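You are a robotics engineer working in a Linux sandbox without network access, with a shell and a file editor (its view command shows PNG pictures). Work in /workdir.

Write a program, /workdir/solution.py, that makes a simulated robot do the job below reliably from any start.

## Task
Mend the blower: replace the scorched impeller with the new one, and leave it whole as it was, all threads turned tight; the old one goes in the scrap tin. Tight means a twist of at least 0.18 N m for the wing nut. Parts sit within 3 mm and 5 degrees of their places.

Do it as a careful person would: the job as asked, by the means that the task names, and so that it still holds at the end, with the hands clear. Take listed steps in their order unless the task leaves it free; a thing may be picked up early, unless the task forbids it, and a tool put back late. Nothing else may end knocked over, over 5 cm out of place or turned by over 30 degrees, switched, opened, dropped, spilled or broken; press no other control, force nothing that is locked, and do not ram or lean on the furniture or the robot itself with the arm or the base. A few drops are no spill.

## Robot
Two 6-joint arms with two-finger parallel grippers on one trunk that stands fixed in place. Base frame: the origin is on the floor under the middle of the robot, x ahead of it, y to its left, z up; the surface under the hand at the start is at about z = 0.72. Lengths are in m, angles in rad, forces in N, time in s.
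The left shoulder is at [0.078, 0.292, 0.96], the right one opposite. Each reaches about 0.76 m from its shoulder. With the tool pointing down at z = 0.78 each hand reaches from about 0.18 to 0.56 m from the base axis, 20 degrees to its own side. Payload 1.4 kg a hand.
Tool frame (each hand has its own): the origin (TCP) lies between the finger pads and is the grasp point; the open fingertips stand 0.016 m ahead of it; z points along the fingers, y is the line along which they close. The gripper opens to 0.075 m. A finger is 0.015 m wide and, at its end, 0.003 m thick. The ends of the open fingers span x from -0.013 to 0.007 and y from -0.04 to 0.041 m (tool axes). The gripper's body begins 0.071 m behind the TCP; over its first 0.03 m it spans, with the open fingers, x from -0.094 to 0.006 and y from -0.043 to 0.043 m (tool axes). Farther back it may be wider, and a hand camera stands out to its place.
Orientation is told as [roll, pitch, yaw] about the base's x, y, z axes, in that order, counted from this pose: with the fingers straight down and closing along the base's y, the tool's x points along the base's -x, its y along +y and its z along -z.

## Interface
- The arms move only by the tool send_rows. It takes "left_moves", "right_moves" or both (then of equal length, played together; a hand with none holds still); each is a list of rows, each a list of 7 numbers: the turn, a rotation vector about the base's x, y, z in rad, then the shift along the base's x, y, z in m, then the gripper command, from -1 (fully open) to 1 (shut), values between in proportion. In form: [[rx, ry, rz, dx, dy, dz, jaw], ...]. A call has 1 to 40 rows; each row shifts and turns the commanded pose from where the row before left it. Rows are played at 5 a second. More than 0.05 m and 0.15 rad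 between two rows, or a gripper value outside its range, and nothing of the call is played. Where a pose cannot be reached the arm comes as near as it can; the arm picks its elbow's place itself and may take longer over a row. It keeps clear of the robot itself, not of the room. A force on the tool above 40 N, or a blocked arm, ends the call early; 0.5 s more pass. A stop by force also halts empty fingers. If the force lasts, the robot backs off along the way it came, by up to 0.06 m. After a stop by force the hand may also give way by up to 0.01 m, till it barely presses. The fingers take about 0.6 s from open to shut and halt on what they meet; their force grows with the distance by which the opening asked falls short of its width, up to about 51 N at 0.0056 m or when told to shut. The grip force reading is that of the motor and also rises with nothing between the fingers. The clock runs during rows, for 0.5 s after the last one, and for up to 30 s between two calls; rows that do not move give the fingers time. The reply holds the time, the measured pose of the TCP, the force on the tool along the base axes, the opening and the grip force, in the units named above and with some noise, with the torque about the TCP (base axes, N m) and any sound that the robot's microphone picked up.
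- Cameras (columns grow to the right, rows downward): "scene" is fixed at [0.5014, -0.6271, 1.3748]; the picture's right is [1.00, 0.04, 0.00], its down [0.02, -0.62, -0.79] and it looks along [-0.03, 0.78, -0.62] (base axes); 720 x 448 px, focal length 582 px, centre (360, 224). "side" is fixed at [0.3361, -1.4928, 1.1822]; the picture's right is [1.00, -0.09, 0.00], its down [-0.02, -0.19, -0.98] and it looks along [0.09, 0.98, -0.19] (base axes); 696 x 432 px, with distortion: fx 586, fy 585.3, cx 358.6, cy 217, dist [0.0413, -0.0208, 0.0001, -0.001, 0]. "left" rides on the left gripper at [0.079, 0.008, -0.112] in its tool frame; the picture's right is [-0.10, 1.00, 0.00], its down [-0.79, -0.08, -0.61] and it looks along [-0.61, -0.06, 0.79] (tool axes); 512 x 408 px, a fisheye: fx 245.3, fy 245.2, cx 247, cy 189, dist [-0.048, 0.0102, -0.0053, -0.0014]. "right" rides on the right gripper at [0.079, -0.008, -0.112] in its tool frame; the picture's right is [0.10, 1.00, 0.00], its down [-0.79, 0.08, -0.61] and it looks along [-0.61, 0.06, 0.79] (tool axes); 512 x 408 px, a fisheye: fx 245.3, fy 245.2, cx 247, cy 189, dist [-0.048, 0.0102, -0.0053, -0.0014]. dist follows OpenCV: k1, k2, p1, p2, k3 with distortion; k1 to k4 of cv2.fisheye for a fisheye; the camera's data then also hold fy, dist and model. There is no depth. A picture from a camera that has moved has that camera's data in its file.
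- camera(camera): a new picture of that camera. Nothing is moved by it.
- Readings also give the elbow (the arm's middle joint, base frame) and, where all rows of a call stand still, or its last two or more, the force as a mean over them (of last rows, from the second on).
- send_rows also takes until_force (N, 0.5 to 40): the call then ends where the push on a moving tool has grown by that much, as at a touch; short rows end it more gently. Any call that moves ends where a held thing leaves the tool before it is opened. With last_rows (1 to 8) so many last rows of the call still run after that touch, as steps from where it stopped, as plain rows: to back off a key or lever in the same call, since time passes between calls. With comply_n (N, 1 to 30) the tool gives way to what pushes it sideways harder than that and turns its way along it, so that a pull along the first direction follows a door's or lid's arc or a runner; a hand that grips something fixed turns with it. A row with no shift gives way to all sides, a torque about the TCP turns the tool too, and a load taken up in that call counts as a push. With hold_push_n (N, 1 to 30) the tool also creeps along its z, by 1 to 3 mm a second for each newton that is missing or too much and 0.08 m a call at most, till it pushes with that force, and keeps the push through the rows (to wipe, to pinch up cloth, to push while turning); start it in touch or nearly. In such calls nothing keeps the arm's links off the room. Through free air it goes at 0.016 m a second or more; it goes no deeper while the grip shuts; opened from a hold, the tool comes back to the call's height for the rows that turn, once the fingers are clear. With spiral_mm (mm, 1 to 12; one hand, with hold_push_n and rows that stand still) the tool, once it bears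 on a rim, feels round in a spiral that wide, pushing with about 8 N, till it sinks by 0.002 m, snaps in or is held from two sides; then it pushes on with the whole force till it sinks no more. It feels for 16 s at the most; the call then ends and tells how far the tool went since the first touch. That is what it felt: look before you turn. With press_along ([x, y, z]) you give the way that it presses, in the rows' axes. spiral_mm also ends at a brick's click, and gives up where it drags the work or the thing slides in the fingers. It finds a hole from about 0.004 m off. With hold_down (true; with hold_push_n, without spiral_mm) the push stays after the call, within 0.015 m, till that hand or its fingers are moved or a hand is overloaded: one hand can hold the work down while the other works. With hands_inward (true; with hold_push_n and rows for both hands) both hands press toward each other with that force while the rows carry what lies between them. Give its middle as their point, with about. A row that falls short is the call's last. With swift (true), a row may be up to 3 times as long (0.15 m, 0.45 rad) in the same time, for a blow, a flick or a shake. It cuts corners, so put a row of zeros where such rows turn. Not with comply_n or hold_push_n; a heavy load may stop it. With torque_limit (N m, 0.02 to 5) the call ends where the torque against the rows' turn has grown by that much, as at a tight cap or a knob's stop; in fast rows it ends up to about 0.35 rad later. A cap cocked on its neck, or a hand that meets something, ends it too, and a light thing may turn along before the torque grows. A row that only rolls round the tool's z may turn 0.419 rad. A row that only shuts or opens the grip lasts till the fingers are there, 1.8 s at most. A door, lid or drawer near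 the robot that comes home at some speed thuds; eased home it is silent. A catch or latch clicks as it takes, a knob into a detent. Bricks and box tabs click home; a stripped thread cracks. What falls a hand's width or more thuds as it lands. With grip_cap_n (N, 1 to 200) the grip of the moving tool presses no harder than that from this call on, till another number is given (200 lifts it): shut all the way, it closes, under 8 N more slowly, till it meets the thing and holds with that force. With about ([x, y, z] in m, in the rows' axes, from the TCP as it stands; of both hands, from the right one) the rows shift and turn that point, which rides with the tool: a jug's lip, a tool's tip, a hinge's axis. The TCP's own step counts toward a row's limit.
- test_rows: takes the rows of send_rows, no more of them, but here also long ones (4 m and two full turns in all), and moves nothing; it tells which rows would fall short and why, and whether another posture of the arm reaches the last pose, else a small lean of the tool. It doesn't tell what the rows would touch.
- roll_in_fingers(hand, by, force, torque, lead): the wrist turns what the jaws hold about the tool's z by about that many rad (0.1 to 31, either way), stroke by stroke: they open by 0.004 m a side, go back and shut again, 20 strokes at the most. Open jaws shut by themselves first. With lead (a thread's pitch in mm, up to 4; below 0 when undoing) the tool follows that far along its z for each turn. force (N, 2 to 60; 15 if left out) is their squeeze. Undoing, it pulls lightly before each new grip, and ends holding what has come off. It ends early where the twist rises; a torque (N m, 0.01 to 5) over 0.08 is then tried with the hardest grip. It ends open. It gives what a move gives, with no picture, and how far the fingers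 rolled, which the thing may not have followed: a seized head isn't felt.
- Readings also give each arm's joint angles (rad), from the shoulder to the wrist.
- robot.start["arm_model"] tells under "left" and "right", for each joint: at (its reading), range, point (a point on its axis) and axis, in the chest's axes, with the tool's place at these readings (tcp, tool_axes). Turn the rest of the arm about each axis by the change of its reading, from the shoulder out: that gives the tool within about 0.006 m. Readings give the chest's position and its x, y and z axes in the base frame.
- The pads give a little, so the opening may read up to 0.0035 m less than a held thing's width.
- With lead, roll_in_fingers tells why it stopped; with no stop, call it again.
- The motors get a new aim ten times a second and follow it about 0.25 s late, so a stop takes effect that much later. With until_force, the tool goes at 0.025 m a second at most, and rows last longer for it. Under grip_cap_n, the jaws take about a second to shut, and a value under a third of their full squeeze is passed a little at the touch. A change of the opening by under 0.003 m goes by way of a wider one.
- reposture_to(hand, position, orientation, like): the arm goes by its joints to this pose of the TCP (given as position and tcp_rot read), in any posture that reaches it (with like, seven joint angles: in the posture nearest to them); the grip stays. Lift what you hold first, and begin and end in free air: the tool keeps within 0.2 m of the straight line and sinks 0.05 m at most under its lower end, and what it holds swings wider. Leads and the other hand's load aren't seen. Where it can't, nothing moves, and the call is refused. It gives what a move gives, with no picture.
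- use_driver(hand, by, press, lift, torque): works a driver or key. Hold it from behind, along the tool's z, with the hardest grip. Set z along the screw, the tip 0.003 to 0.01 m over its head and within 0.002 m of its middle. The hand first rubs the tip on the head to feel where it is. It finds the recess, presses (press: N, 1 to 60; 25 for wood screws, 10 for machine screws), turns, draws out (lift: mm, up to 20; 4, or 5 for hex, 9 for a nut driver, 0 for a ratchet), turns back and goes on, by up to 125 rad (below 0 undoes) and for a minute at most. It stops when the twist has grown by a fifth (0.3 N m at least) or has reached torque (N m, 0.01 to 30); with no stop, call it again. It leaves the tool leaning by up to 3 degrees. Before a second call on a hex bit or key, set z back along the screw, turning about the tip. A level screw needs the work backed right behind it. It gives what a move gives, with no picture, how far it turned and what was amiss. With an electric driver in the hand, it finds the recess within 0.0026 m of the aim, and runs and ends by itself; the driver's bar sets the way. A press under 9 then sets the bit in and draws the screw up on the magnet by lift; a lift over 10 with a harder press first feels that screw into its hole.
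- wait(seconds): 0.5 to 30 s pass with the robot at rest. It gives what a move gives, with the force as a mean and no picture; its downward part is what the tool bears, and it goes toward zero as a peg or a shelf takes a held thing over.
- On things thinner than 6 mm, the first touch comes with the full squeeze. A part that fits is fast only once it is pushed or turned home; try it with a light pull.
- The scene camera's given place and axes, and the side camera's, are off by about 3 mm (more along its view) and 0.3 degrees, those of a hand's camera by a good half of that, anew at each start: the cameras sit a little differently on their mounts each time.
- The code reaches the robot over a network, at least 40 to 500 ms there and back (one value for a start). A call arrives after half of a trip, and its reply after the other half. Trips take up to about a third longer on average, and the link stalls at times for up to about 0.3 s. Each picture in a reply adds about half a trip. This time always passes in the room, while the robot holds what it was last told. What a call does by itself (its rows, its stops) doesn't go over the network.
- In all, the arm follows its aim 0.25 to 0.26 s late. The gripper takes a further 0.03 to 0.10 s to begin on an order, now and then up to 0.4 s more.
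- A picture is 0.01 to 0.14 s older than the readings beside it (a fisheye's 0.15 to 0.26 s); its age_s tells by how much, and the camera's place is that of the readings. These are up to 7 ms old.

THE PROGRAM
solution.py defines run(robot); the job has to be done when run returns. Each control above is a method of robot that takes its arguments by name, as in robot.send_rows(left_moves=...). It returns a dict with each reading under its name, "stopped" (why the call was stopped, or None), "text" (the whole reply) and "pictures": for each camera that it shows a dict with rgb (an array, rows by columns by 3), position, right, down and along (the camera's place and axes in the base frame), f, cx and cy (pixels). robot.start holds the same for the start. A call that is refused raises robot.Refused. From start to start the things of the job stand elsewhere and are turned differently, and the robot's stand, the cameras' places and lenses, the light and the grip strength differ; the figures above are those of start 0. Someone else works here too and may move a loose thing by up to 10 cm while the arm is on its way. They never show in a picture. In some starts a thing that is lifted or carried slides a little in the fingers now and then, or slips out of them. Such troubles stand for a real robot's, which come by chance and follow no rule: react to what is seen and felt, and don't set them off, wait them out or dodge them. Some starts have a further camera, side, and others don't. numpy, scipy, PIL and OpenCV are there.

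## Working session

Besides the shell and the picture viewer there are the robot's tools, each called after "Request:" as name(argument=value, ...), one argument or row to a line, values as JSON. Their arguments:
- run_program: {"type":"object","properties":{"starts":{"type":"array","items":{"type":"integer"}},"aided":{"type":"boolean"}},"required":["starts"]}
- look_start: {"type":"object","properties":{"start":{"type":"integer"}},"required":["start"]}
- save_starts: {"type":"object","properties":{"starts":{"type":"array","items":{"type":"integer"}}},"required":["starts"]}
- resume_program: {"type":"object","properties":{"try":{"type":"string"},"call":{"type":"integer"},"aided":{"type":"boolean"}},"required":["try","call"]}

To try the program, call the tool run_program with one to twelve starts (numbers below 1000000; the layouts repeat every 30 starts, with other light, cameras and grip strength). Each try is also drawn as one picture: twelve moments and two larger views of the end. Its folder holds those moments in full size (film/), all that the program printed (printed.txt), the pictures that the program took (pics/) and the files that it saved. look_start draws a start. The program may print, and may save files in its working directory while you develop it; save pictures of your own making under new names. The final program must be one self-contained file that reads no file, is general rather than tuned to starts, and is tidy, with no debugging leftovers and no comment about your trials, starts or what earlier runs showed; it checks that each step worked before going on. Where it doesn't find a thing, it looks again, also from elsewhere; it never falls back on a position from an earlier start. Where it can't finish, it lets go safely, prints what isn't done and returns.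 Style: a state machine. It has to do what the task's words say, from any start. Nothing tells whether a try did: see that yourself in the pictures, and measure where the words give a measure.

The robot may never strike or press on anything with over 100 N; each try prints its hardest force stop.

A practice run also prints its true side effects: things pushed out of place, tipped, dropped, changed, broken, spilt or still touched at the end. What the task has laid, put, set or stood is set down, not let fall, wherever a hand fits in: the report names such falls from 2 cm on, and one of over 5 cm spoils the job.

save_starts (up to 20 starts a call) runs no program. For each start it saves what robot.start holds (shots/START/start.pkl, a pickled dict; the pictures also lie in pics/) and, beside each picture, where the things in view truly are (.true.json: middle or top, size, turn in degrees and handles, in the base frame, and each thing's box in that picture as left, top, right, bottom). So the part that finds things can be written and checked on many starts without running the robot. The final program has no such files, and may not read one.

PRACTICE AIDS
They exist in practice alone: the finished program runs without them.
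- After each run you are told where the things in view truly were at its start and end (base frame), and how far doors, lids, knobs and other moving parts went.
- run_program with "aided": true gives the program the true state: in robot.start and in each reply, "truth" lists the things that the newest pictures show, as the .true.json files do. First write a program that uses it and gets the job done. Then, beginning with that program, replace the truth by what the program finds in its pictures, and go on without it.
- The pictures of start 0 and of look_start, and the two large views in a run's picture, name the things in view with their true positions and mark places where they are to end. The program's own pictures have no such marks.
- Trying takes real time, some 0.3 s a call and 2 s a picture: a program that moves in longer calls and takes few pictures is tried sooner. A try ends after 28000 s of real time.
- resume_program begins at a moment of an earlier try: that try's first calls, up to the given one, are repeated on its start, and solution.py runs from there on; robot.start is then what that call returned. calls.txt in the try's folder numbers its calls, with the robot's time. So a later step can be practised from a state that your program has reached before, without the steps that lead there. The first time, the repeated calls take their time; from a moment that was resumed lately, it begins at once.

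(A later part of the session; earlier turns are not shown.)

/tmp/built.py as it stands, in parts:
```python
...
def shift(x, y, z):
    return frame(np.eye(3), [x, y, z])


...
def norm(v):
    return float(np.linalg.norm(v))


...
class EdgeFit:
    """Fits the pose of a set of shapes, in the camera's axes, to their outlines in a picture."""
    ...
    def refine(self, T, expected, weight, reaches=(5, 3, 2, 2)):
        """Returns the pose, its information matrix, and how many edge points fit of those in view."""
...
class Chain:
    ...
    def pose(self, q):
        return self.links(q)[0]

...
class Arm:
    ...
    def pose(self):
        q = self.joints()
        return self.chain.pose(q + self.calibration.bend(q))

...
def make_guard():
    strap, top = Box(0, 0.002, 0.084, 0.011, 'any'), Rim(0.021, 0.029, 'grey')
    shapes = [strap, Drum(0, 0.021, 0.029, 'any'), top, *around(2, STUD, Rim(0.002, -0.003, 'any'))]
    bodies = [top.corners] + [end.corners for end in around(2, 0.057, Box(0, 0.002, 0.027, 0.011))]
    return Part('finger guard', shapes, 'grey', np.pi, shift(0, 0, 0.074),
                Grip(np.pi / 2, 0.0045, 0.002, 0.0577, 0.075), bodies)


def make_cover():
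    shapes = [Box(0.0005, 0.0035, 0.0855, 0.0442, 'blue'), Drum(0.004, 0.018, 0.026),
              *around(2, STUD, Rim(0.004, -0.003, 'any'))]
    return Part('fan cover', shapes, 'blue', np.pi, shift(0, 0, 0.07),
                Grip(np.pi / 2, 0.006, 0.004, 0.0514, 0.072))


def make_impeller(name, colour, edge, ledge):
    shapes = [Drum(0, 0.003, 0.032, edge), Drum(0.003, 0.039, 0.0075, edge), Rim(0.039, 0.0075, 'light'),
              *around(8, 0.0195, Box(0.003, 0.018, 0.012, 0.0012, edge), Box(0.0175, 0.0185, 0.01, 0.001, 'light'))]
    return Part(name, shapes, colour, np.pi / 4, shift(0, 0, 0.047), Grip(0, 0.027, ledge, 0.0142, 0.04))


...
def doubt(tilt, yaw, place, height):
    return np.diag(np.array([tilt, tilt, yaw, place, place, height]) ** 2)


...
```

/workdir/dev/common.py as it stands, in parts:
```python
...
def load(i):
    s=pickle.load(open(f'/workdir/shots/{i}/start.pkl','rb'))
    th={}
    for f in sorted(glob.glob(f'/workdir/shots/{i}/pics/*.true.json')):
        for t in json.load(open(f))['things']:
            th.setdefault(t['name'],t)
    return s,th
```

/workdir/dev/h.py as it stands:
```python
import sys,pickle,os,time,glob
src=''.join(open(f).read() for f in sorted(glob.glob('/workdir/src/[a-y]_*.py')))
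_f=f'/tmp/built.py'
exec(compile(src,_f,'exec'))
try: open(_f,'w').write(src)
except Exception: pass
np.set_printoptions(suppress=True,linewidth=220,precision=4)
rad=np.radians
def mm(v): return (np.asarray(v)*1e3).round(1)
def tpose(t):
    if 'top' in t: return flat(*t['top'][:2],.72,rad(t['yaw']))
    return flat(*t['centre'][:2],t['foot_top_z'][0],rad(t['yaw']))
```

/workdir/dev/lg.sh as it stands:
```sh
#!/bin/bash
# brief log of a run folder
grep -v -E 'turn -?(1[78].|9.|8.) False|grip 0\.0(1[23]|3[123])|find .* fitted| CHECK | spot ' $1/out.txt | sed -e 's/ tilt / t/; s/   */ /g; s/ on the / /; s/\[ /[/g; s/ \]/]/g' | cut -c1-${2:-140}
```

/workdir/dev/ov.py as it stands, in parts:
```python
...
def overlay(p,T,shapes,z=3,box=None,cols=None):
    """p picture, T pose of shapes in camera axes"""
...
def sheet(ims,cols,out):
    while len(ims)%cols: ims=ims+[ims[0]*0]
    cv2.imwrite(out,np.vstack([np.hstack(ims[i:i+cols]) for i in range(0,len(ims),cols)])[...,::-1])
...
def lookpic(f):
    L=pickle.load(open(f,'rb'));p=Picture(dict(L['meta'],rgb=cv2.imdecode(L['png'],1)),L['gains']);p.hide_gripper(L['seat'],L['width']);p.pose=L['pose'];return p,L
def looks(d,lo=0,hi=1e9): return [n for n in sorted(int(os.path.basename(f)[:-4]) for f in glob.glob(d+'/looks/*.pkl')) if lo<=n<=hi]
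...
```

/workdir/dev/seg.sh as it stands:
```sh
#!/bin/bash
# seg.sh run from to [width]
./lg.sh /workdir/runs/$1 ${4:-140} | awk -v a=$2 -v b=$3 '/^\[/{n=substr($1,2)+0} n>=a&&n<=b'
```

```bash
cd /workdir/dev; ./seg.sh 021_start16 500 640 | head -70
```

```text
[501 754] held wing nut grip pt [-1.2 0. 17.6] ytilt 0.7 true [71.6 -0. 109.] yaw -107 t2 err [1.5 0.2 -0.1] 23deg slant 0.6
[501 754] DELIVER wing nut table 9
[503 760] held wing nut grip pt [-1.2 0. 17.6] ytilt 0.7 true [205.4 -22.9 38.] yaw 145 t1 err [2.6 3. -0.3] 24deg slant 0.2
[508 769] met 0.7 miss [-0.2 0.7 6.7] F [-3.0, 1.4, 14.7]
[512 773] find wing nut loose 2.8 true [203.9 -24.2 0.] yaw 145 t0 err [2. 3.7 -0.6] -1deg slant 0.0
[512 773] TAKE finger guard table 8
[522 790] met 0.5 miss [0.5 -0.6 5.2] F [0.2, -1.3, 3.2]
[528 797] grip 0.0574 44.4 miss [0.2 -0.7 2.] tipB [-0.6 0.1 80.9]
[530 800] held finger guard grip pt [2.3 0.1 18.6] ytilt 0.8 true [0.8 0.7 112.] yaw -180 t1 err [0.1 -0.8 1.1] -0deg slant 0.4
[530 800] DELIVER finger guard table 8
[532 806] held finger guard grip pt [2.4 -0. 18.6] ytilt 0.4 true [453.1 -403.8 38.] yaw -180 t0 err [9.2 7.1 0.9] 0deg slant 0.7
[536 813] met 2.3 miss [0.7 2.4 5.3] F [-1.6, -3.3, 2.7]
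[540 817] find finger guard loose 0.6 true [452.9 -406.6 0.] yaw -179 t0 err [9.8 6.1 2.3] -0deg slant 1.0
[540 817] TAKE fan cover table 7
[548 831] met 0.3 miss [-0.1 -0.3 3.3] F [-0.9, 1.7, 3.6]
[554 838] grip 0.0513 43.4 miss [0.7 -0.3 2.3] tipB [-0.8 -0.5 78.6]
[556 841] held fan cover grip pt [3. -0.2 18.7] ytilt 0.3 true [1.4 -0.1 107.] yaw -180 t1 err [-0.3 0.7 1.4] -0deg slant 0.7
[556 841] DELIVER fan cover table 7
[557 843] > ['stopped in row 9 (left hand): the held thing left the tool; the commanded pose is now the measured one'] M [0.06, -0.03, -0.05
Trouble: the left arm was stopped: stopped in row 9 (left hand): the held thing left the tool; the commanded pose is now the measured one.
[557 843] RECOVER fan cover table 7
[565 857] TAKE fan cover table 7
[568 861] find fan cover loose 88.6 true [97.2 -99.7 0.] yaw -166 t5 err [2.7 2.9 7.4] -0deg slant 4.9
[570 865] find fan cover loose 1.1 true [97.2 -99.7 0.] yaw -166 t5 err [3. 1.8 8.] -0deg slant 5.1
[572 867] find fan cover loose 1.4 true [97.2 -99.7 0.] yaw -166 t5 err [4.1 0.8 7.9] 0deg slant 5.2
[579 877] met -0.4 miss [0.4 -0.8 5.6] F [-2.3, 1.6, 4.9]
[582 880] find fan cover loose 1.4 true [96.6 -98.9 0.] yaw -166 t5 err [4. 1.3 8.2] -0deg slant 5.0
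[583 882] grip 0.0512 43.4 miss [-1.8 0.1 -0.4] tipB [102.4 -98.1 13.2]
[585 884] held fan cover grip pt [2. 0.2 15.7] ytilt 0.3 true [100.9 -97.8 40.] yaw -166 t5 err [4.1 1.5 7.8] -0deg slant 5.0
[585 884] DELIVER fan cover table 7
[587 890] held fan cover grip pt [2. 0. 15.6] ytilt 0.1 true [395.3 -276.4 34.] yaw 170 t1 err [6.8 3.9 2.3] -0deg slant 0.6
[591 897] met 0.7 miss [-2.5 -1.1 3.9] F [-2.4, -2.0, 6.0]
[595 901] find fan cover loose 1.8 true [396.6 -278. 0.] yaw 170 t0 err [7.8 2.6 1.] -0deg slant 0.6
[595 901] TAKE scorched impeller in the tin 6
[609 921] grip 0.0145 40.3 miss [0.9 0.4 0.8] tipB [-0.5 -0.7 74.7]
[610 924] > ['heard: pop'] M [-0.02, 0.0, 0.0] w 0.0145
[611 924] held scorched impeller grip pt [1.4 0.2 16.6] ytilt 1.6 true [0. 0. 89.] yaw -180 t0 err [-1. -0.3 0.9] 1deg slant 2.0
[611 924] DELIVER scorched impeller in the tin 6
[613 929] held scorched impeller grip pt [1.5 0.2 16.9] ytilt 1.4 true [-217.9 -106. 49.] yaw 101 t39 err [-9.5 -6.4 15.8] 2deg slant 36.9
[613 929] find scrap tin loose 7.3 true [-234.8 -114. 0.] yaw 176 tNone err [0.9 -1.9 -6.5] 0deg slant 0.2
[616 934] met 24.6 miss [0.2 -2.8 5.2] F [2.0, -0.6, 0.2]
Trouble: the scorched impeller did not come to rest in the tin.
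[616 934] RECOVER scorched impeller in the tin 6
[620 947] held scorched impeller grip pt [1.5 0.3 17.] ytilt 1.6 true [613.3 -403.7 37.] yaw -70 t2 err [10.4 6.4 3.] 1deg slant 0.5
[626 957] met 3.5 miss [-0.6 -0.4 7.9] F [-1.5, -2.7, 5.1]
[629 961] TAKE scorched impeller in the tin 6
[632 964] find scorched impeller loose 1.2 true [613.9 -404.4 0.] yaw -70 t0 err [10.6 7.1 3.1] 1deg slant 1.2
[634 966] find scorched impeller loose 0.6 true [613.9 -404.4 0.] yaw -70 t0 err [10.3 7.6 3.1] 1deg slant 1.0
```

```bash
cd /workdir/dev; cat > t9.py <<'E'
import re,glob,numpy as np
for d in sorted(glob.glob('/workdir/runs/021_*')):
    print(d[-7:]);seq=[]
    def flush():
        global seq
        if seq and 'nut' not in seq[0][1]:
            g=np.array([s[2] for s in seq]);print('  ',seq[0][0],seq[0][1][:8],len(seq),g[0],'maxchg',np.round(g[abs(g-g[0]).argmax(0),[0,1,2]]-g[0],1),'tilt',''.join(str(s[3])+' ' for s in seq[:6]),'slant',[s[4] for s in seq[:4]])
        seq=[]
    for l in open(d+'/out.txt'):
        m=re.match(r'\[(\d+) .*held (.*) grip pt \[(.*?)\].* tilt (\S+) .*slant (\S+)',l)
        if m: seq.append((m[1],m[2],[float(x) for x in m[3].split()],m[4],float(m[5])))
        elif 'TAKE' in l: flush()
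    flush()
E
python t9.py | sed 's/  */ /g'
```

```text
start13
 520 finger g 2 [ 2.2 -0.2 15.2] maxchg [-0.1 0.1 -0.1] tilt 1 1 slant [1.2, 0.5]
 547 fan cove 2 [ 1.4 -0.3 14.7] maxchg [ 0.1 -0.1 0.1] tilt 1 1 slant [1.5, 0.5]
 574 scorched 3 [ 0.1 -0.1 14.8] maxchg [-0.1 0. 0.4] tilt 1 46 41 slant [2.2, 43.3, 38.7]
 610 new impe 3 [ 2.2 -0.4 15.3] maxchg [ 0. 0.1 -0.1] tilt 10 1 1 slant [10.3, 0.3, 0.3]
 643 fan cove 3 [ 0.5 -0.3 15.5] maxchg [ 0. -0.2 -0.1] tilt 1 1 1 slant [1.4, 0.8, 0.4]
 683 finger g 17 [ 0.2 -0.2 14.9] maxchg [-1.4 1.3 0.9] tilt 1 1 4 5 4 5 slant [1.7, 4.9, 0.9, 0.3]
 851 finger g 3 [ 0.2 -0.2 16.1] maxchg [-0.6 0. -0.2] tilt 1 1 1 slant [1.4, 1.0, 3.3]
start14
 377 finger g 2 [ 1.3 1. 14.4] maxchg [ 2.6 -0.1 1.5] tilt 0 2 slant [0.9, 2.0]
 403 fan cove 2 [ 1.6 0.1 16. ] maxchg [0.1 0.2 0.1] tilt 1 2 slant [1.1, 0.6]
 429 scorched 3 [ 1.4 0.8 17.1] maxchg [0.2 0.5 0.5] tilt 0 33 2 slant [1.3, 31.4, 1.9]
 458 scorched 2 [-0.8 1.2 17.3] maxchg [ 0. -0.3 0.1] tilt 1 34 slant [3.4, 31.6]
 493 new impe 3 [ 1.3 0.7 16.5] maxchg [-0.1 -0.1 -0.1] tilt 0 1 1 slant [0.8, 0.0, 0.4]
 522 fan cove 3 [ 2.2 0.5 16.6] maxchg [0.7 0.1 6.9] tilt 0 2 1 slant [1.3, 2.1, 0.6]
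 557 finger g 3 [-0.3 0.9 15. ] maxchg [-0.9 -0.3 -0.2] tilt 1 0 4 slant [1.5, 4.5, 0.5]
start16
 530 finger g 2 [ 2.3 0.1 18.6] maxchg [ 0.1 -0.1 0. ] tilt 1 0 slant [0.4, 0.7]
 556 fan cove 1 [ 3. -0.2 18.7] maxchg [0. 0. 0.] tilt 1 slant [0.7]
 585 fan cove 2 [ 2. 0.2 15.7] maxchg [ 0. -0.2 -0.1] tilt 5 1 slant [5.0, 0.6]
 611 scorched 3 [ 1.4 0.2 16.6] maxchg [0.1 0.1 0.4] tilt 0 39 2 slant [2.0, 36.9, 0.5]
 648 scorched 2 [-0.2 0.6 16.8] maxchg [-0.4 -0.1 0.2] tilt 1 39 slant [1.4, 37.1]
 683 new impe 3 [ 2.6 -0.1 15.7] maxchg [-0.1 -0.1 -0.2] tilt 10 1 0 slant [10.2, 0.2, 0.5]
 717 fan cove 3 [ 1.9 0. 16.4] maxchg [ 0.1 0.2 -0.1] tilt 0 0 0 slant [0.8, 0.1, 0.2]
 754 finger g 3 [ 0.8 0.2 16.4] maxchg [ 1.6 -0.3 0.8] tilt 1 1 0 slant [0.7, 1.5, 0.3]
start21
 403 finger g 2 [ 2.5 0.9 14.2] maxchg [-0.2 0.1 -0.1] tilt 1 1 slant [1.2, 0.4]
 435 fan cove 2 [ 2. 0.5 14. ] maxchg [0.1 0.2 0.1] tilt 1 2 slant [1.0, 0.3]
 462 scorched 2 [-0.4 1. 15.1] maxchg [0.7 0.7 0.2] tilt 0 44 slant [2.2, 41.0]
 495 new impe 3 [-2. 0.8 16.3] maxchg [0. 0. 0.1] tilt 0 2 2 slant [1.3, 0.1, 0.6]
 525 fan cove 5 [ 1.9 1.2 16.6] maxchg [-0.4 -0.1 -0.3] tilt 1 1 0 1 1 slant [1.6, 0.9, 0.7, 0.8]
 579 finger g 17 [-0.2 0.5 17. ] maxchg [ 1.1 2.2 -2.9] tilt 0 2 3 4 4 4 slant [0.6, 4.5, 1.2, 0.8]
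 757 finger g 17 [ 1. 1.1 15.8] maxchg [-0.7 1.6 -0.2] tilt 0 1 2 4 4 4 slant [0.3, 4.1, 2.0, 1.1]
 936 finger g 17 [ 2.2 1.1 16.6] maxchg [-0.8 1.6 -0.1] tilt 1 1 4 4 5 4 slant [0.4, 5.4, 1.6, 0.9]
 1119 finger g 3 [ 2.2 1.2 16.1] maxchg [-0.8 0.6 0.1] tilt 0 1 1 slant [0.5, 0.9, 4.9]
start22
 374 finger g 2 [ 0.8 0.3 15.2] maxchg [-0.1 0. -0.1] tilt 1 1 slant [0.7, 0.0]
 398 fan cove 2 [ 2. 0. 16.5] maxchg [0. 0.2 0. ] tilt 1 1 slant [0.9, 0.3]
 420 scorched 2 [-1.5 0.5 13.5] maxchg [ 0.4 -0.2 0.1] tilt 0 40 slant [1.9, 38.0]
 455 new impe 3 [ 2.1 0.2 16.9] maxchg [ 0. -0.1 -0.2] tilt 0 1 1 slant [0.4, 0.3, 0.6]
 487 fan cove 3 [ 4.1 0.2 15.5] maxchg [0.1 0. 0. ] tilt 1 1 1 slant [1.1, 0.9, 0.8]
 528 finger g 3 [ 1.1 0.4 15. ] maxchg [ 0.2 -0.2 0.1] tilt 1 1 1 slant [1.1, 0.8, 0.8]
start23
 399 finger g 2 [ 0.2 0.2 14. ] maxchg [0.1 0. 0.1] tilt 1 1 slant [0.6, 0.3]
 431 fan cove 2 [ 2. 0.3 14.9] maxchg [ 0.1 -0.1 0. ] tilt 1 1 slant [0.8, 0.6]
 457 scorched 2 [-0.2 -0.4 14.4] maxchg [-0.2 0.4 0.2] tilt 0 45 slant [1.9, 44.9]
 490 new impe 4 [ 0.2 -0.2 18.1] maxchg [ 0.6 0.1 -0.8] tilt 0 1 0 0 slant [0.6, 0.2, 0.1, 0.1]
 535 fan cove 3 [ 1.2 0.6 16. ] maxchg [-0.2 -0.3 -0.1] tilt 1 2 1 slant [0.7, 0.7, 0.8]
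 573 finger g 3 [ 2.1 0.1 16.3] maxchg [-0.1 0.2 0.1] tilt 1 1 1 slant [0.7, 0.1, 0.2]
start24
 679 finger g 2 [ 1.1 0.2 16.2] maxchg [-0.1 0. -0.1] tilt 0 1 slant [0.4, 0.5]
 712 fan cove 2 [ 4.5 0.3 19.1] maxchg [ 0.2 -0.2 0. ] tilt 0 0 slant [0.1, 0.5]
 756 scorched 2 [-1.1 0.1 13.5] maxchg [0. 0. 0.5] tilt 0 42 slant [1.6, 42.4]
 820 new impe 4 [-3.2 -0. 17.6] maxchg [ 0.3 -0.1 -0.6] tilt 0 1 2 1 slant [1.3, 0.5, 0.2, 0.4]
 871 fan cove 4 [ 2.4 0.2 15.9] maxchg [-0.1 -0.1 -0.2] tilt 0 2 0 0 slant [0.3, 1.6, 0.5, 0.4]
 909 finger g 5 [ 2.4 -0. 16.2] maxchg [-0.1 0. -0.1] tilt 1 1 0 1 0 slant [0.9, 1.0, 0.1, 0.5]
start25
 398 finger g 2 [-0.6 0.3 15.5] maxchg [0.3 0.1 0.1] tilt 1 4 slant [5.0, 1.6]
 425 fan cove 2 [ 1.4 -0.4 13.8] maxchg [ 1.6 -1.7 0.9] tilt 1 3 slant [1.4, 1.4]
 453 scorched 2 [-0.8 0.5 13.2] maxchg [ 0. -0.1 0.2] tilt 1 42 slant [1.8, 40.2]
 489 new impe 4 [-2.5 0.2 16.6] maxchg [ 0.6 -0.1 1.5] tilt 14 2 0 1 slant [12.1, 1.6, 0.3, 0.9]
 540 fan cove 3 [-2.6 0.4 16.2] maxchg [-0.1 -0.2 0. ] tilt 1 1 0 slant [2.3, 1.0, 0.6]
 574 finger g 6 [ 0.6 0.3 16.2] maxchg [ 1.4 -0.3 1.1] tilt 1 1 4 5 5 5 slant [0.4, 4.6, 1.5, 1.3]
start26
 369 finger g 2 [ 2.4 0.3 16.8] maxchg [ 0. 0. -0.1] tilt 1 2 slant [0.8, 0.4]
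 405 fan cove 2 [ 1.2 0.6 14.4] maxchg [ 0. -0.4 -0.1] tilt 1 2 slant [0.9, 0.6]
 434 scorched 2 [ 1.3 0.2 16.3] maxchg [-0.2 0.7 0. ] tilt 1 50 slant [2.1, 47.4]
 461 new impe 3 [ 0.4 0.1 17.6] maxchg [ 0. 0.1 -0.1] tilt 0 1 1 slant [1.7, 0.8, 0.5]
 496 fan cove 3 [ 1.7 0.5 16.1] maxchg [-0.2 0.3 -0.1] tilt 1 1 1 slant [1.7, 0.3, 0.5]
 537 finger g 3 [-0.1 0.5 15.4] maxchg [ 0.2 -0.1 0.1] tilt 1 1 0 slant [1.7, 0.8, 0.3]
start27
 532 finger g 2 [ 0.6 -0.2 16.6] maxchg [0.3 0. 0. ] tilt 1 4 slant [4.7, 1.9]
 563 fan cove 2 [ 1.2 -0.1 14.6] maxchg [0.7 0.1 0.2] tilt 1 1 slant [1.6, 0.9]
 591 scorched 2 [-2.5 -0.2 13.2] maxchg [-0.1 0.5 0. ] tilt 1 45 slant [3.4, 42.2]
 626 new impe 3 [ 0.6 -0.6 18.1] maxchg [ 0. 0. -0.2] tilt 0 2 2 slant [2.2, 0.5, 0.8]
 660 fan cove 4 [-1.3 -0.2 15.9] maxchg [-0.9 0.4 -0.5] tilt 1 2 0 0 slant [0.2, 2.1, 0.9, 0.7]
 704 finger g 3 [-0. -0.5 16. ] maxchg [ 1.2 0.2 -1.5] tilt 0 1 1 slant [0.8, 1.2, 0.4]
start28
 363 finger g 2 [ 2.1 0.4 15.5] maxchg [0. 0.1 0. ] tilt 1 1 slant [0.4, 0.2]
 388 fan cove 2 [ 1.8 0.4 15.8] maxchg [0.1 0.2 0. ] tilt 1 1 slant [0.6, 0.6]
 414 scorched 2 [-2.5 0.1 15.6] maxchg [-0.1 0. 0.3] tilt 0 34 slant [1.7, 34.5]
 442 new impe 3 [ 0.9 0.3 16.9] maxchg [ 0. 0. -0.1] tilt 0 1 1 slant [1.4, 0.2, 0.3]
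 482 fan cove 3 [ 1.4 0.5 16.1] maxchg [-0.1 0.1 -0.1] tilt 1 1 1 slant [0.6, 0.8, 0.6]
 520 finger g 3 [ 0.3 0.5 15.8] maxchg [ 0.1 -0.2 0. ] tilt 1 1 0 slant [0.6, 0.6, 0.4]
start29
 367 finger g 2 [ 1.6 0.5 16. ] maxchg [0. 0. 0.] tilt 1 1 slant [0.6, 0.5]
 392 fan cove 2 [ 1.6 0.2 16.6] maxchg [0.1 0.1 0. ] tilt 1 2 slant [0.8, 1.0]
 419 scorched 4 [ 3.2 0.2 17.6] maxchg [0.1 0.3 0.4] tilt 1 33 29 34 slant [1.4, 31.7, 26.8, 31.4]
 450 new impe 3 [ 3.5 0.2 18. ] maxchg [-0.1 0.1 -0.1] tilt 0 1 1 slant [1.4, 0.4, 0.6]
 481 fan cove 3 [ 3.8 0.3 16.8] maxchg [-0.2 -0.1 0.1] tilt 1 1 0 slant [1.7, 0.7, 0.6]
 516 finger g 3 [ 3.7 0.3 16.6] maxchg [-0.1 -0.1 0.1] tilt 1 1 0 slant [1.1, 0.9, 0.1]
```

```bash
cd /workdir/dev; cat > t10.py <<'E'
from ov import *
g=make_guard();ims=[]
for d,n in (('021_start13',683),('021_start13',685),('021_start21',579),('021_start21',581)):
    p,L=lookpic(f'../runs/{d}/looks/{n}.pkl');T=[x[2] for x in L['parts'] if x[1]=='held'][0]
    ims.append(overlay(p,T,g.shapes,760,box=(130,20,240)))
sheet(ims,2,'/tmp/a.png')
E
python t10.py
```

```text
(no output)
```

View /tmp/a.png

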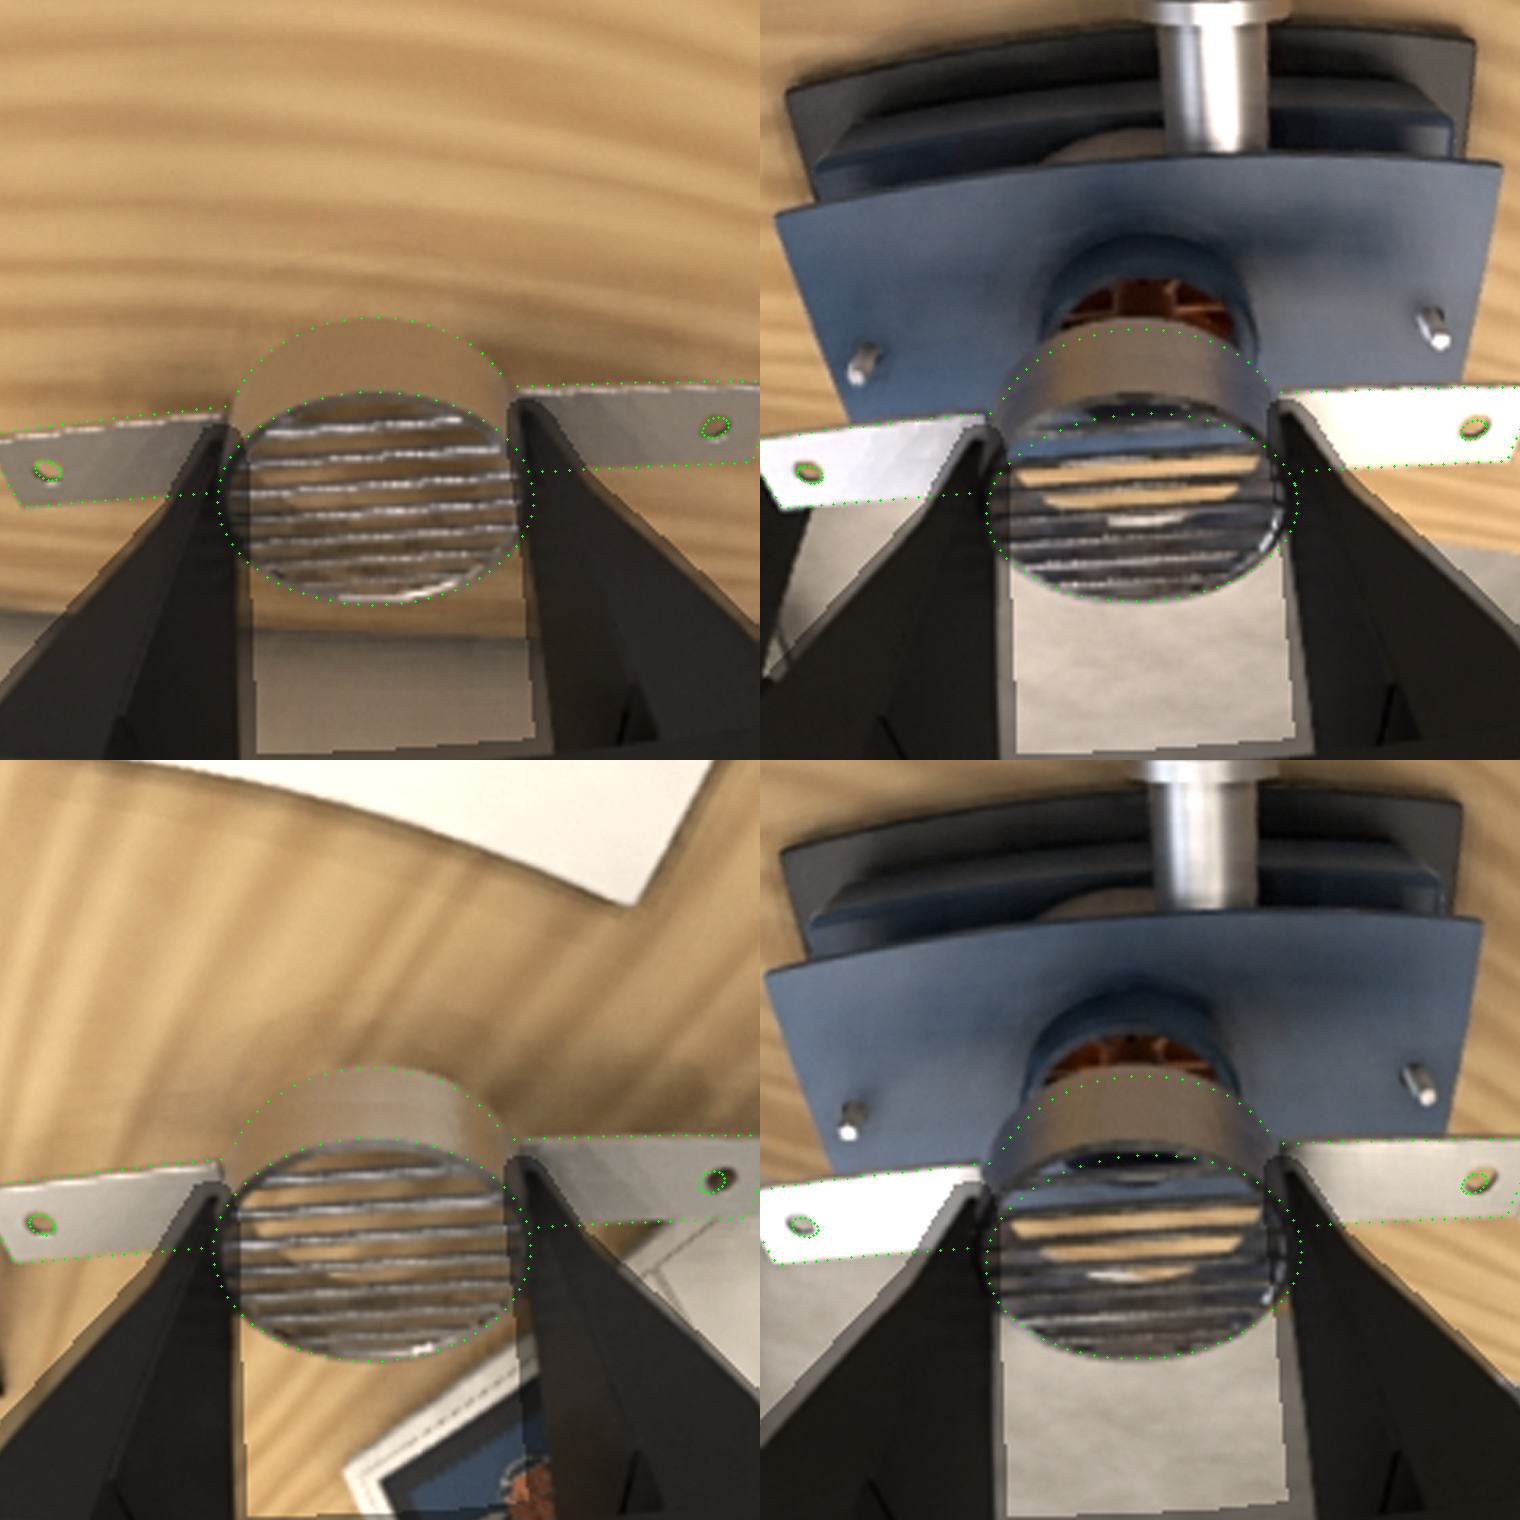

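```bash
cd /workdir/dev; ./seg.sh 021_start14 365 610 | cut -c1-135 | grep -v -E "find .* loose [0-9]\.|see True" | head -70
```

```text
[367 593] met 0.2 miss [-0.5 0.3 3.2] F [-2.1, 0.4, 2.4]
[375 602] grip 0.0576 43.0 miss [-1.1 -0.8 -0.9] tipB [0.8 1.4 77.8]
[377 604] held finger guard grip pt [1.3 1. 14.4] ytilt 0.2 true [1.3 -0.6 115.] yaw -180 t0 err [-0.6 1.1 2.1] 0deg slant 0.9
[377 604] DELIVER finger guard table 8
[379 611] held finger guard grip pt [3.9 0.9 15.9] ytilt 0.1 true [338.8 -489.3 28.] yaw -3 t2 err [9.3 6.8 7.6] 1deg slant 2.0
[383 618] met 6.2 miss [-0.9 -0.7 8.5] F [0.6, -0.2, 5.1]
[387 622] TAKE fan cover table 7
[397 640] met 0.2 miss [1. 0.1 6.2] F [-0.1, 0.6, 3.9]
[401 644] grip 0.0512 45.6 miss [-1.1 -0.7 0.7] tipB [0.9 1.2 76.9]
[403 647] held fan cover grip pt [1.6 0.1 16.] ytilt -0.8 true [2.2 -0.3 108.] yaw -180 t1 err [0.6 1.1 2.8] 0deg slant 1.1
[403 647] DELIVER fan cover table 7
[405 653] held fan cover grip pt [1.7 0.3 16.1] ytilt -0.6 true [237.1 -338.3 32.] yaw -34 t2 err [7.9 6.9 4.9] 1deg slant 0.6
[409 660] met 4.5 miss [-1.9 -0.6 5.5] F [-0.4, -1.9, 6.6]
[413 664] TAKE scorched impeller in the tin 6
[427 683] grip 0.0147 43.2 miss [0.3 -0.6 1.7] tipB [-0.8 0.6 75.5]
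[428 686] > ['heard: pop'] M [-0.02, -0.01, -0.03] w 0.0147
[429 686] held scorched impeller grip pt [1.4 0.8 17.1] ytilt 1.1 true [0. 0. 90.] yaw -180 t0 err [-0.8 0.4 0.6] 1deg slant 1.3
[429 686] DELIVER scorched impeller in the tin 6
[431 692] held scorched impeller grip pt [1.6 0.7 17.3] ytilt 0.4 true [-228.2 58.3 53.] yaw 79 t33 err [-12.5 0.4 13.6] 2deg slant 31.
Trouble: the scrap tin is not where it was.
[431 692] RECOVER scorched impeller in the tin 6
[434 699] held scorched impeller grip pt [1.6 1.3 17.6] ytilt 2.0 true [1.3 173.9 38.] yaw 150 t2 err [-2.4 1.9 0.2] 2deg slant 1.9
[439 708] met 2.5 miss [0.8 -1.1 8.5] F [-0.1, 1.4, 5.0]
[442 712] TAKE scorched impeller in the tin 6
[456 728] grip 0.0148 42.7 miss [-0.4 1. 0.3] tipB [-0.6 173.9 27.8]
[458 730] held scorched impeller grip pt [-0.8 1.2 17.3] ytilt 1.9 true [1. 171.7 39.] yaw 149 t1 err [-2.7 1.8 0.9] 2deg slant 3.4
[458 730] DELIVER scorched impeller in the tin 6
[460 736] held scorched impeller grip pt [-0.8 0.9 17.4] ytilt 1.2 true [-229.1 58. 52.] yaw 78 t34 err [-12.2 0.4 14.] 2deg slant 31.6
[460 736] find scrap tin loose 10.7 true [-241.8 55. 0.] yaw 132 tNone err [-2.3 -0.9 -5.3] 1deg slant 1.6
[467 748] met -2.4 miss [0.7 -1.1 4.6] F [1.6, -0.3, -0.1]
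[471 752] TAKE new impeller blower 5
[486 779] met -1.0 miss [0.2 0. 4.3] F [-2.4, -1.3, 13.2]
[491 785] grip 0.0147 42.7 miss [-0.7 -0.3 0.5] tipB [285.7 -206.9 36.7]
[493 787] held new impeller grip pt [1.3 0.7 16.5] ytilt -0.1 true [279.8 -214. 55.] yaw -162 t0 err [5.5 5. 0.8] 0deg slant 0.8
[493 787] DELIVER new impeller blower 5
[495 793] held new impeller grip pt [1.3 0.6 16.5] ytilt -0.2 true [-1.6 -1.6 102.] yaw 90 t1 err [-0. 1.9 1.1] 0deg slant 0.0
[497 795] held new impeller grip pt [1.2 0.7 16.4] ytilt 0.0 true [-0.6 -1.3 76.] yaw 89 t1 err [-0.8 1. 1.6] 1deg slant 0.4
[501 802] > ['heard: snap'] M [-0.06, 0.15, 0.0] w 0.0147
[502 804] met 1.0 miss [0.9 0.1 7.] F [2.0, -1.3, 6.2]
CHECK [22.3 13.8 1569. -5.7 -0.7 -5.6]
[507 810] TAKE fan cover blower 4
[516 824] met 0.8 miss [-0.1 0.8 6.8] F [-0.8, -1.2, 7.1]
[520 829] grip 0.0512 45.3 miss [-0.2 0. 0.6] tipB [242.4 -332.8 9.3]
[522 831] held fan cover grip pt [2.2 0.5 16.6] ytilt -1.4 true [237.5 -336.1 41.] yaw -34 t0 err [6.6 6. 2.9] 1deg slant 1.3
[522 831] DELIVER fan cover blower 4
[524 838] held fan cover grip pt [2.8 0.6 23.5] ytilt 0.1 true [2.2 -3.5 100.] yaw -178 t2 err [0. 3.1 3.7] 0deg slant 2.1
[526 840] held fan cover grip pt [2.9 0.6 23.5] ytilt 0.2 true [1.9 -2.5 86.] yaw 179 t1 err [-0.9 2.3 0.5] 1deg slant 0.6
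[532 849] met -0.7 miss [-0.1 0. 5.3] F [-0.2, -0.8, 4.1]
CHECK [-4.4 -1.7 0.6 0.4 1.2 -0.3]
[536 853] TAKE finger guard blower 3
[547 872] met -0.1 miss [0.5 0.4 5.9] F [-0.8, -1.2, 4.5]
[555 881] grip 0.0577 42.8 miss [-1. -1.4 -1.3] tipB [351.4 -482.6 8.3]
[557 883] held finger guard grip pt [-0.3 0.9 15.] ytilt -1.2 true [343.2 -489.9 39.] yaw -10 t1 err [9.9 7.7 6.1] 0deg slant 1.5
[557 883] DELIVER finger guard blower 3
[559 890] held finger guard grip pt [-1.2 1.1 14.8] ytilt -0.9 true [1.3 -0.6 116.] yaw -180 t0 err [-1. 2.4 0.8] -0deg slant 4.5
[561 893] held finger guard grip pt [-1.1 0.6 14.8] ytilt -1.4 true [2.5 -1.3 87.] yaw -180 t4 err [-0.6 1.6 3.4] 1deg slant 0.5
[566 900] met 2.5 miss [-0.6 -0.8 5.5] F [0.1, -0.8, 3.9]
CHECK [-65.4 0.2 4.8 -0.4 1.3 1.]
[570 904] TAKE wing nut blower 2
[578 917] met 1.2 miss [0.8 0.9 4.2] F [-2.5, 0.1, 7.4]
[588 929] held wing nut grip pt [-1.4 -0. 15.9] ytilt -0.0 true [83.5 -166.3 45.] yaw 174 t1 err [2.5 2.2 0.3] -1deg slant 0.2
[588 929] DELIVER wing nut blower 2
[590 934] held wing nut grip pt [-1.4 -0. 15.9] ytilt -0.0 true [71.8 -0.9 115.] yaw -98 t2 err [-0.4 0.9 1.5] -2deg slant 0.5
[592 937] held wing nut grip pt [-1.4 -0. 15.8] ytilt -0.0 true [71.5 0.1 92.] yaw -98 t1 err [0.5 0.6 0.9] -2deg slant 0.2
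[600 947] met 0.1 miss [0.2 0.2 6.1] F [-0.7, 0.1, 5.7]
[604 957] free False
```

```bash
cd /workdir/dev; cat > t11.py <<'E'
from ov import *
mk={'fan cover':make_cover(),'finger guard':make_guard(),'scorched impeller':make_impeller('o','brown','any',None),'new impeller':make_impeller('o','orange','orange',None)}
def follow(p,part,pose,down):
    fitter,spread=EdgeFit(p,part.shapes),doubt(0.003,0.02,0.0012,0.0012)
    ray=inv(pose)[:3,3]/norm(pose[:3,3]);spread[3:,3:]-=np.outer(ray,ray)*.99*.0012**2
    W=np.linalg.inv(spread)
    fits=[fitter.refine(shift(*down*s)@pose,shift(*down*s)@pose,W,(3,2,2)) for s in np.arange(0,.0161,.002)]
    return fits
for d in sorted(glob.glob('../runs/021_*')+glob.glob('../runs/020_start1[25]')):
    prev=None;k=0
    for n in looks(d,300):
        L=pickle.load(open(f'{d}/looks/{n}.pkl','rb'));h=[x for x in L['parts'] if x[1]=='held' and x[0] in mk]
        if not h: prev=None;continue
        nm,_,T=h[0]
        if prev is None: prev=T;k=0;continue
        k+=1
        if k>2: continue
        p,L=lookpic(f'{d}/looks/{n}.pkl');down=-p.pose[2,:3]
        fits=follow(p,mk[nm],prev,down);g=np.array([f.good for f in fits]);r=g/np.array([f.seen for f in fits])
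        b=r.argmax()
        if (b>0 and r[b]>1.05*r[0]) or r[0]<.45: print(d[-11:],n,nm[:8],(r*100).astype(int),fits[0].seen,mm(L['seat'][:3,:3]@(fits[b].pose-prev)[:3,3]))
        prev=fits[b if r[b]>1.12*r[0] else 0].pose
E
time python t11.py
```

```text
021_start14 379 finger g [14 26 24 26 21 14 14 11 14] 188 [ 1.3 -0.3  2.4]
021_start14 524 fan cove [26 31 30 47 57 39 32 25 15] 167 [ 0.5 -1.   7.1]
021_start21 581 finger g [35 31 18 11 11 15 15 13 11] 190 [0.  0.9 0. ]
021_start21 583 finger g [34 34 26 11 12 12 13  8 13] 191 [0.1 0.2 0.1]
021_start21 938 finger g [44 34 31 13 12 10 11 13 12] 192 [0.3 0.  0.1]
021_start25 428 fan cove [68 81 86 64 56 57 27  6  0] 164 [0.5 0.1 3.7]
021_start25 576 finger g [18 43 38 24 26 23 16 12 12] 191 [ 1.1 -0.7  2.3]
021_start25 578 finger g [40 32 26 16 12  9 12 12 18] 193 [ 0.1 -0.2 -0. ]
021_start27 706 finger g [43 36 33 11 11 11 12 13 13] 191 [0.2 0.  0. ]
real	0m18.538s
user	0m15.396s
sys	0m0.487s
```

```bash
cd /workdir/dev; cat > t10.py <<'E'
from ov import *
g=make_guard();ims=[]
for d,a,n in (('021_start14',377,377),('021_start14',377,379),('021_start25',574,574),('021_start25',574,576),('021_start25',425,425),('021_start25',425,428)):
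    L=pickle.load(open(f'../runs/{d}/looks/{a}.pkl','rb'));nm,_,T=[x for x in L['parts'] if x[1]=='held'][0]
    p,L=lookpic(f'../runs/{d}/looks/{n}.pkl')
    ims.append(overlay(p,T,(g if 'guard' in nm else make_cover()).shapes,840,box=(110,20,280))[150:700])
sheet(ims,2,'/tmp/a.png')
E
python t10.py; ./seg.sh 021_start25 420 440 | cut -c1-130;  ./seg.sh 021_start25 572 625 | cut -c1-130
```

```text
[420 617] met -0.4 miss [0.5 0.3 5.6] F [-1.2, 0.7, 3.3]
[423 620] grip 0.0513 44.5 miss [-1.1 -0.6 -1.2] tipB [1. 1.1 74.3]
[425 623] held fan cover grip pt [1.4 -0.4 13.8] ytilt -0.5 true [4.7 -1.8 103.] yaw -180 t1 err [0.8 0.7 4.] 0deg slant 1.4
[425 623] DELIVER fan cover table 7
[428 631] held fan cover grip pt [3. -2.1 14.7] ytilt -0.7 true [295.6 -468.7 27.] yaw -16 t3 err [8.8 3.4 9.2] 1deg slant 1.4
[431 636] met 6.5 miss [-1.5 -1.2 5.7] F [0.2, -2.1, 6.1]
[435 640] find fan cover loose 5.2 true [296.5 -471.6 0.] yaw -17 t0 err [12. -0.3 3.4] -0deg slant 1.9
[435 640] TAKE scorched impeller in the tin 6
[572 820] grip 0.0576 44.0 miss [-0.8 -1. -0.3] tipB [29.3 -206.3 2.3]
[574 822] held finger guard grip pt [0.6 0.3 16.2] ytilt -0.5 true [27.9 -206.3 40.] yaw -82 t1 err [2.8 -0.2 -1.9] -0deg slant 0.
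[574 822] DELIVER finger guard blower 3
[576 827] held finger guard grip pt [1.9 0. 17.2] ytilt -0.3 true [1.1 -3.8 113.] yaw 177 t1 err [0.7 1.3 1.2] -1deg slant 4.6
[578 829] held finger guard grip pt [2. 0. 17.2] ytilt -0.3 true [1. 0.3 89.] yaw -179 t4 err [-0.4 -0.5 2.1] -1deg slant 1.5
[586 839] met 8.5 miss [0.2 0.1 6.5] F [-3.0, 1.2, 3.0]
[589 842] held finger guard grip pt [2. 0.5 17.3] ytilt 0.1 true [0.8 -2.9 87.] yaw -179 t5 err [0.7 3.2 3.1] -2deg slant 1.3
[597 852] met 7.5 miss [1.3 0.2 10.5] F [0.5, -0.8, 6.8]
[600 855] held finger guard grip pt [1.9 0.4 17.2] ytilt 0.0 true [0.3 -1. 87.] yaw -178 t5 err [0.7 2.8 3.8] -2deg slant 0.5
[608 864] met 10.2 miss [0.1 1.4 7.4] F [1.6, -0.9, 5.4]
[611 867] held finger guard grip pt [1.9 0.5 17.2] ytilt 0.1 true [2.5 -1.4 88.] yaw -179 t5 err [-0.8 -0.4 3.] -1deg slant 0.9
[619 878] met 2.0 miss [0.5 -1.5 8.] F [2.3, -2.0, 5.1]
[623 881] find finger guard loose 0.8 true [0. 0. 74.] yaw -180 t0 err [-0.3 -1.1 1.1] -0deg slant 4.1
CHECK [-70.4 -7.5 -8. -0.3 -1.1 1.1]
[623 881] TAKE wing nut blower 2
```

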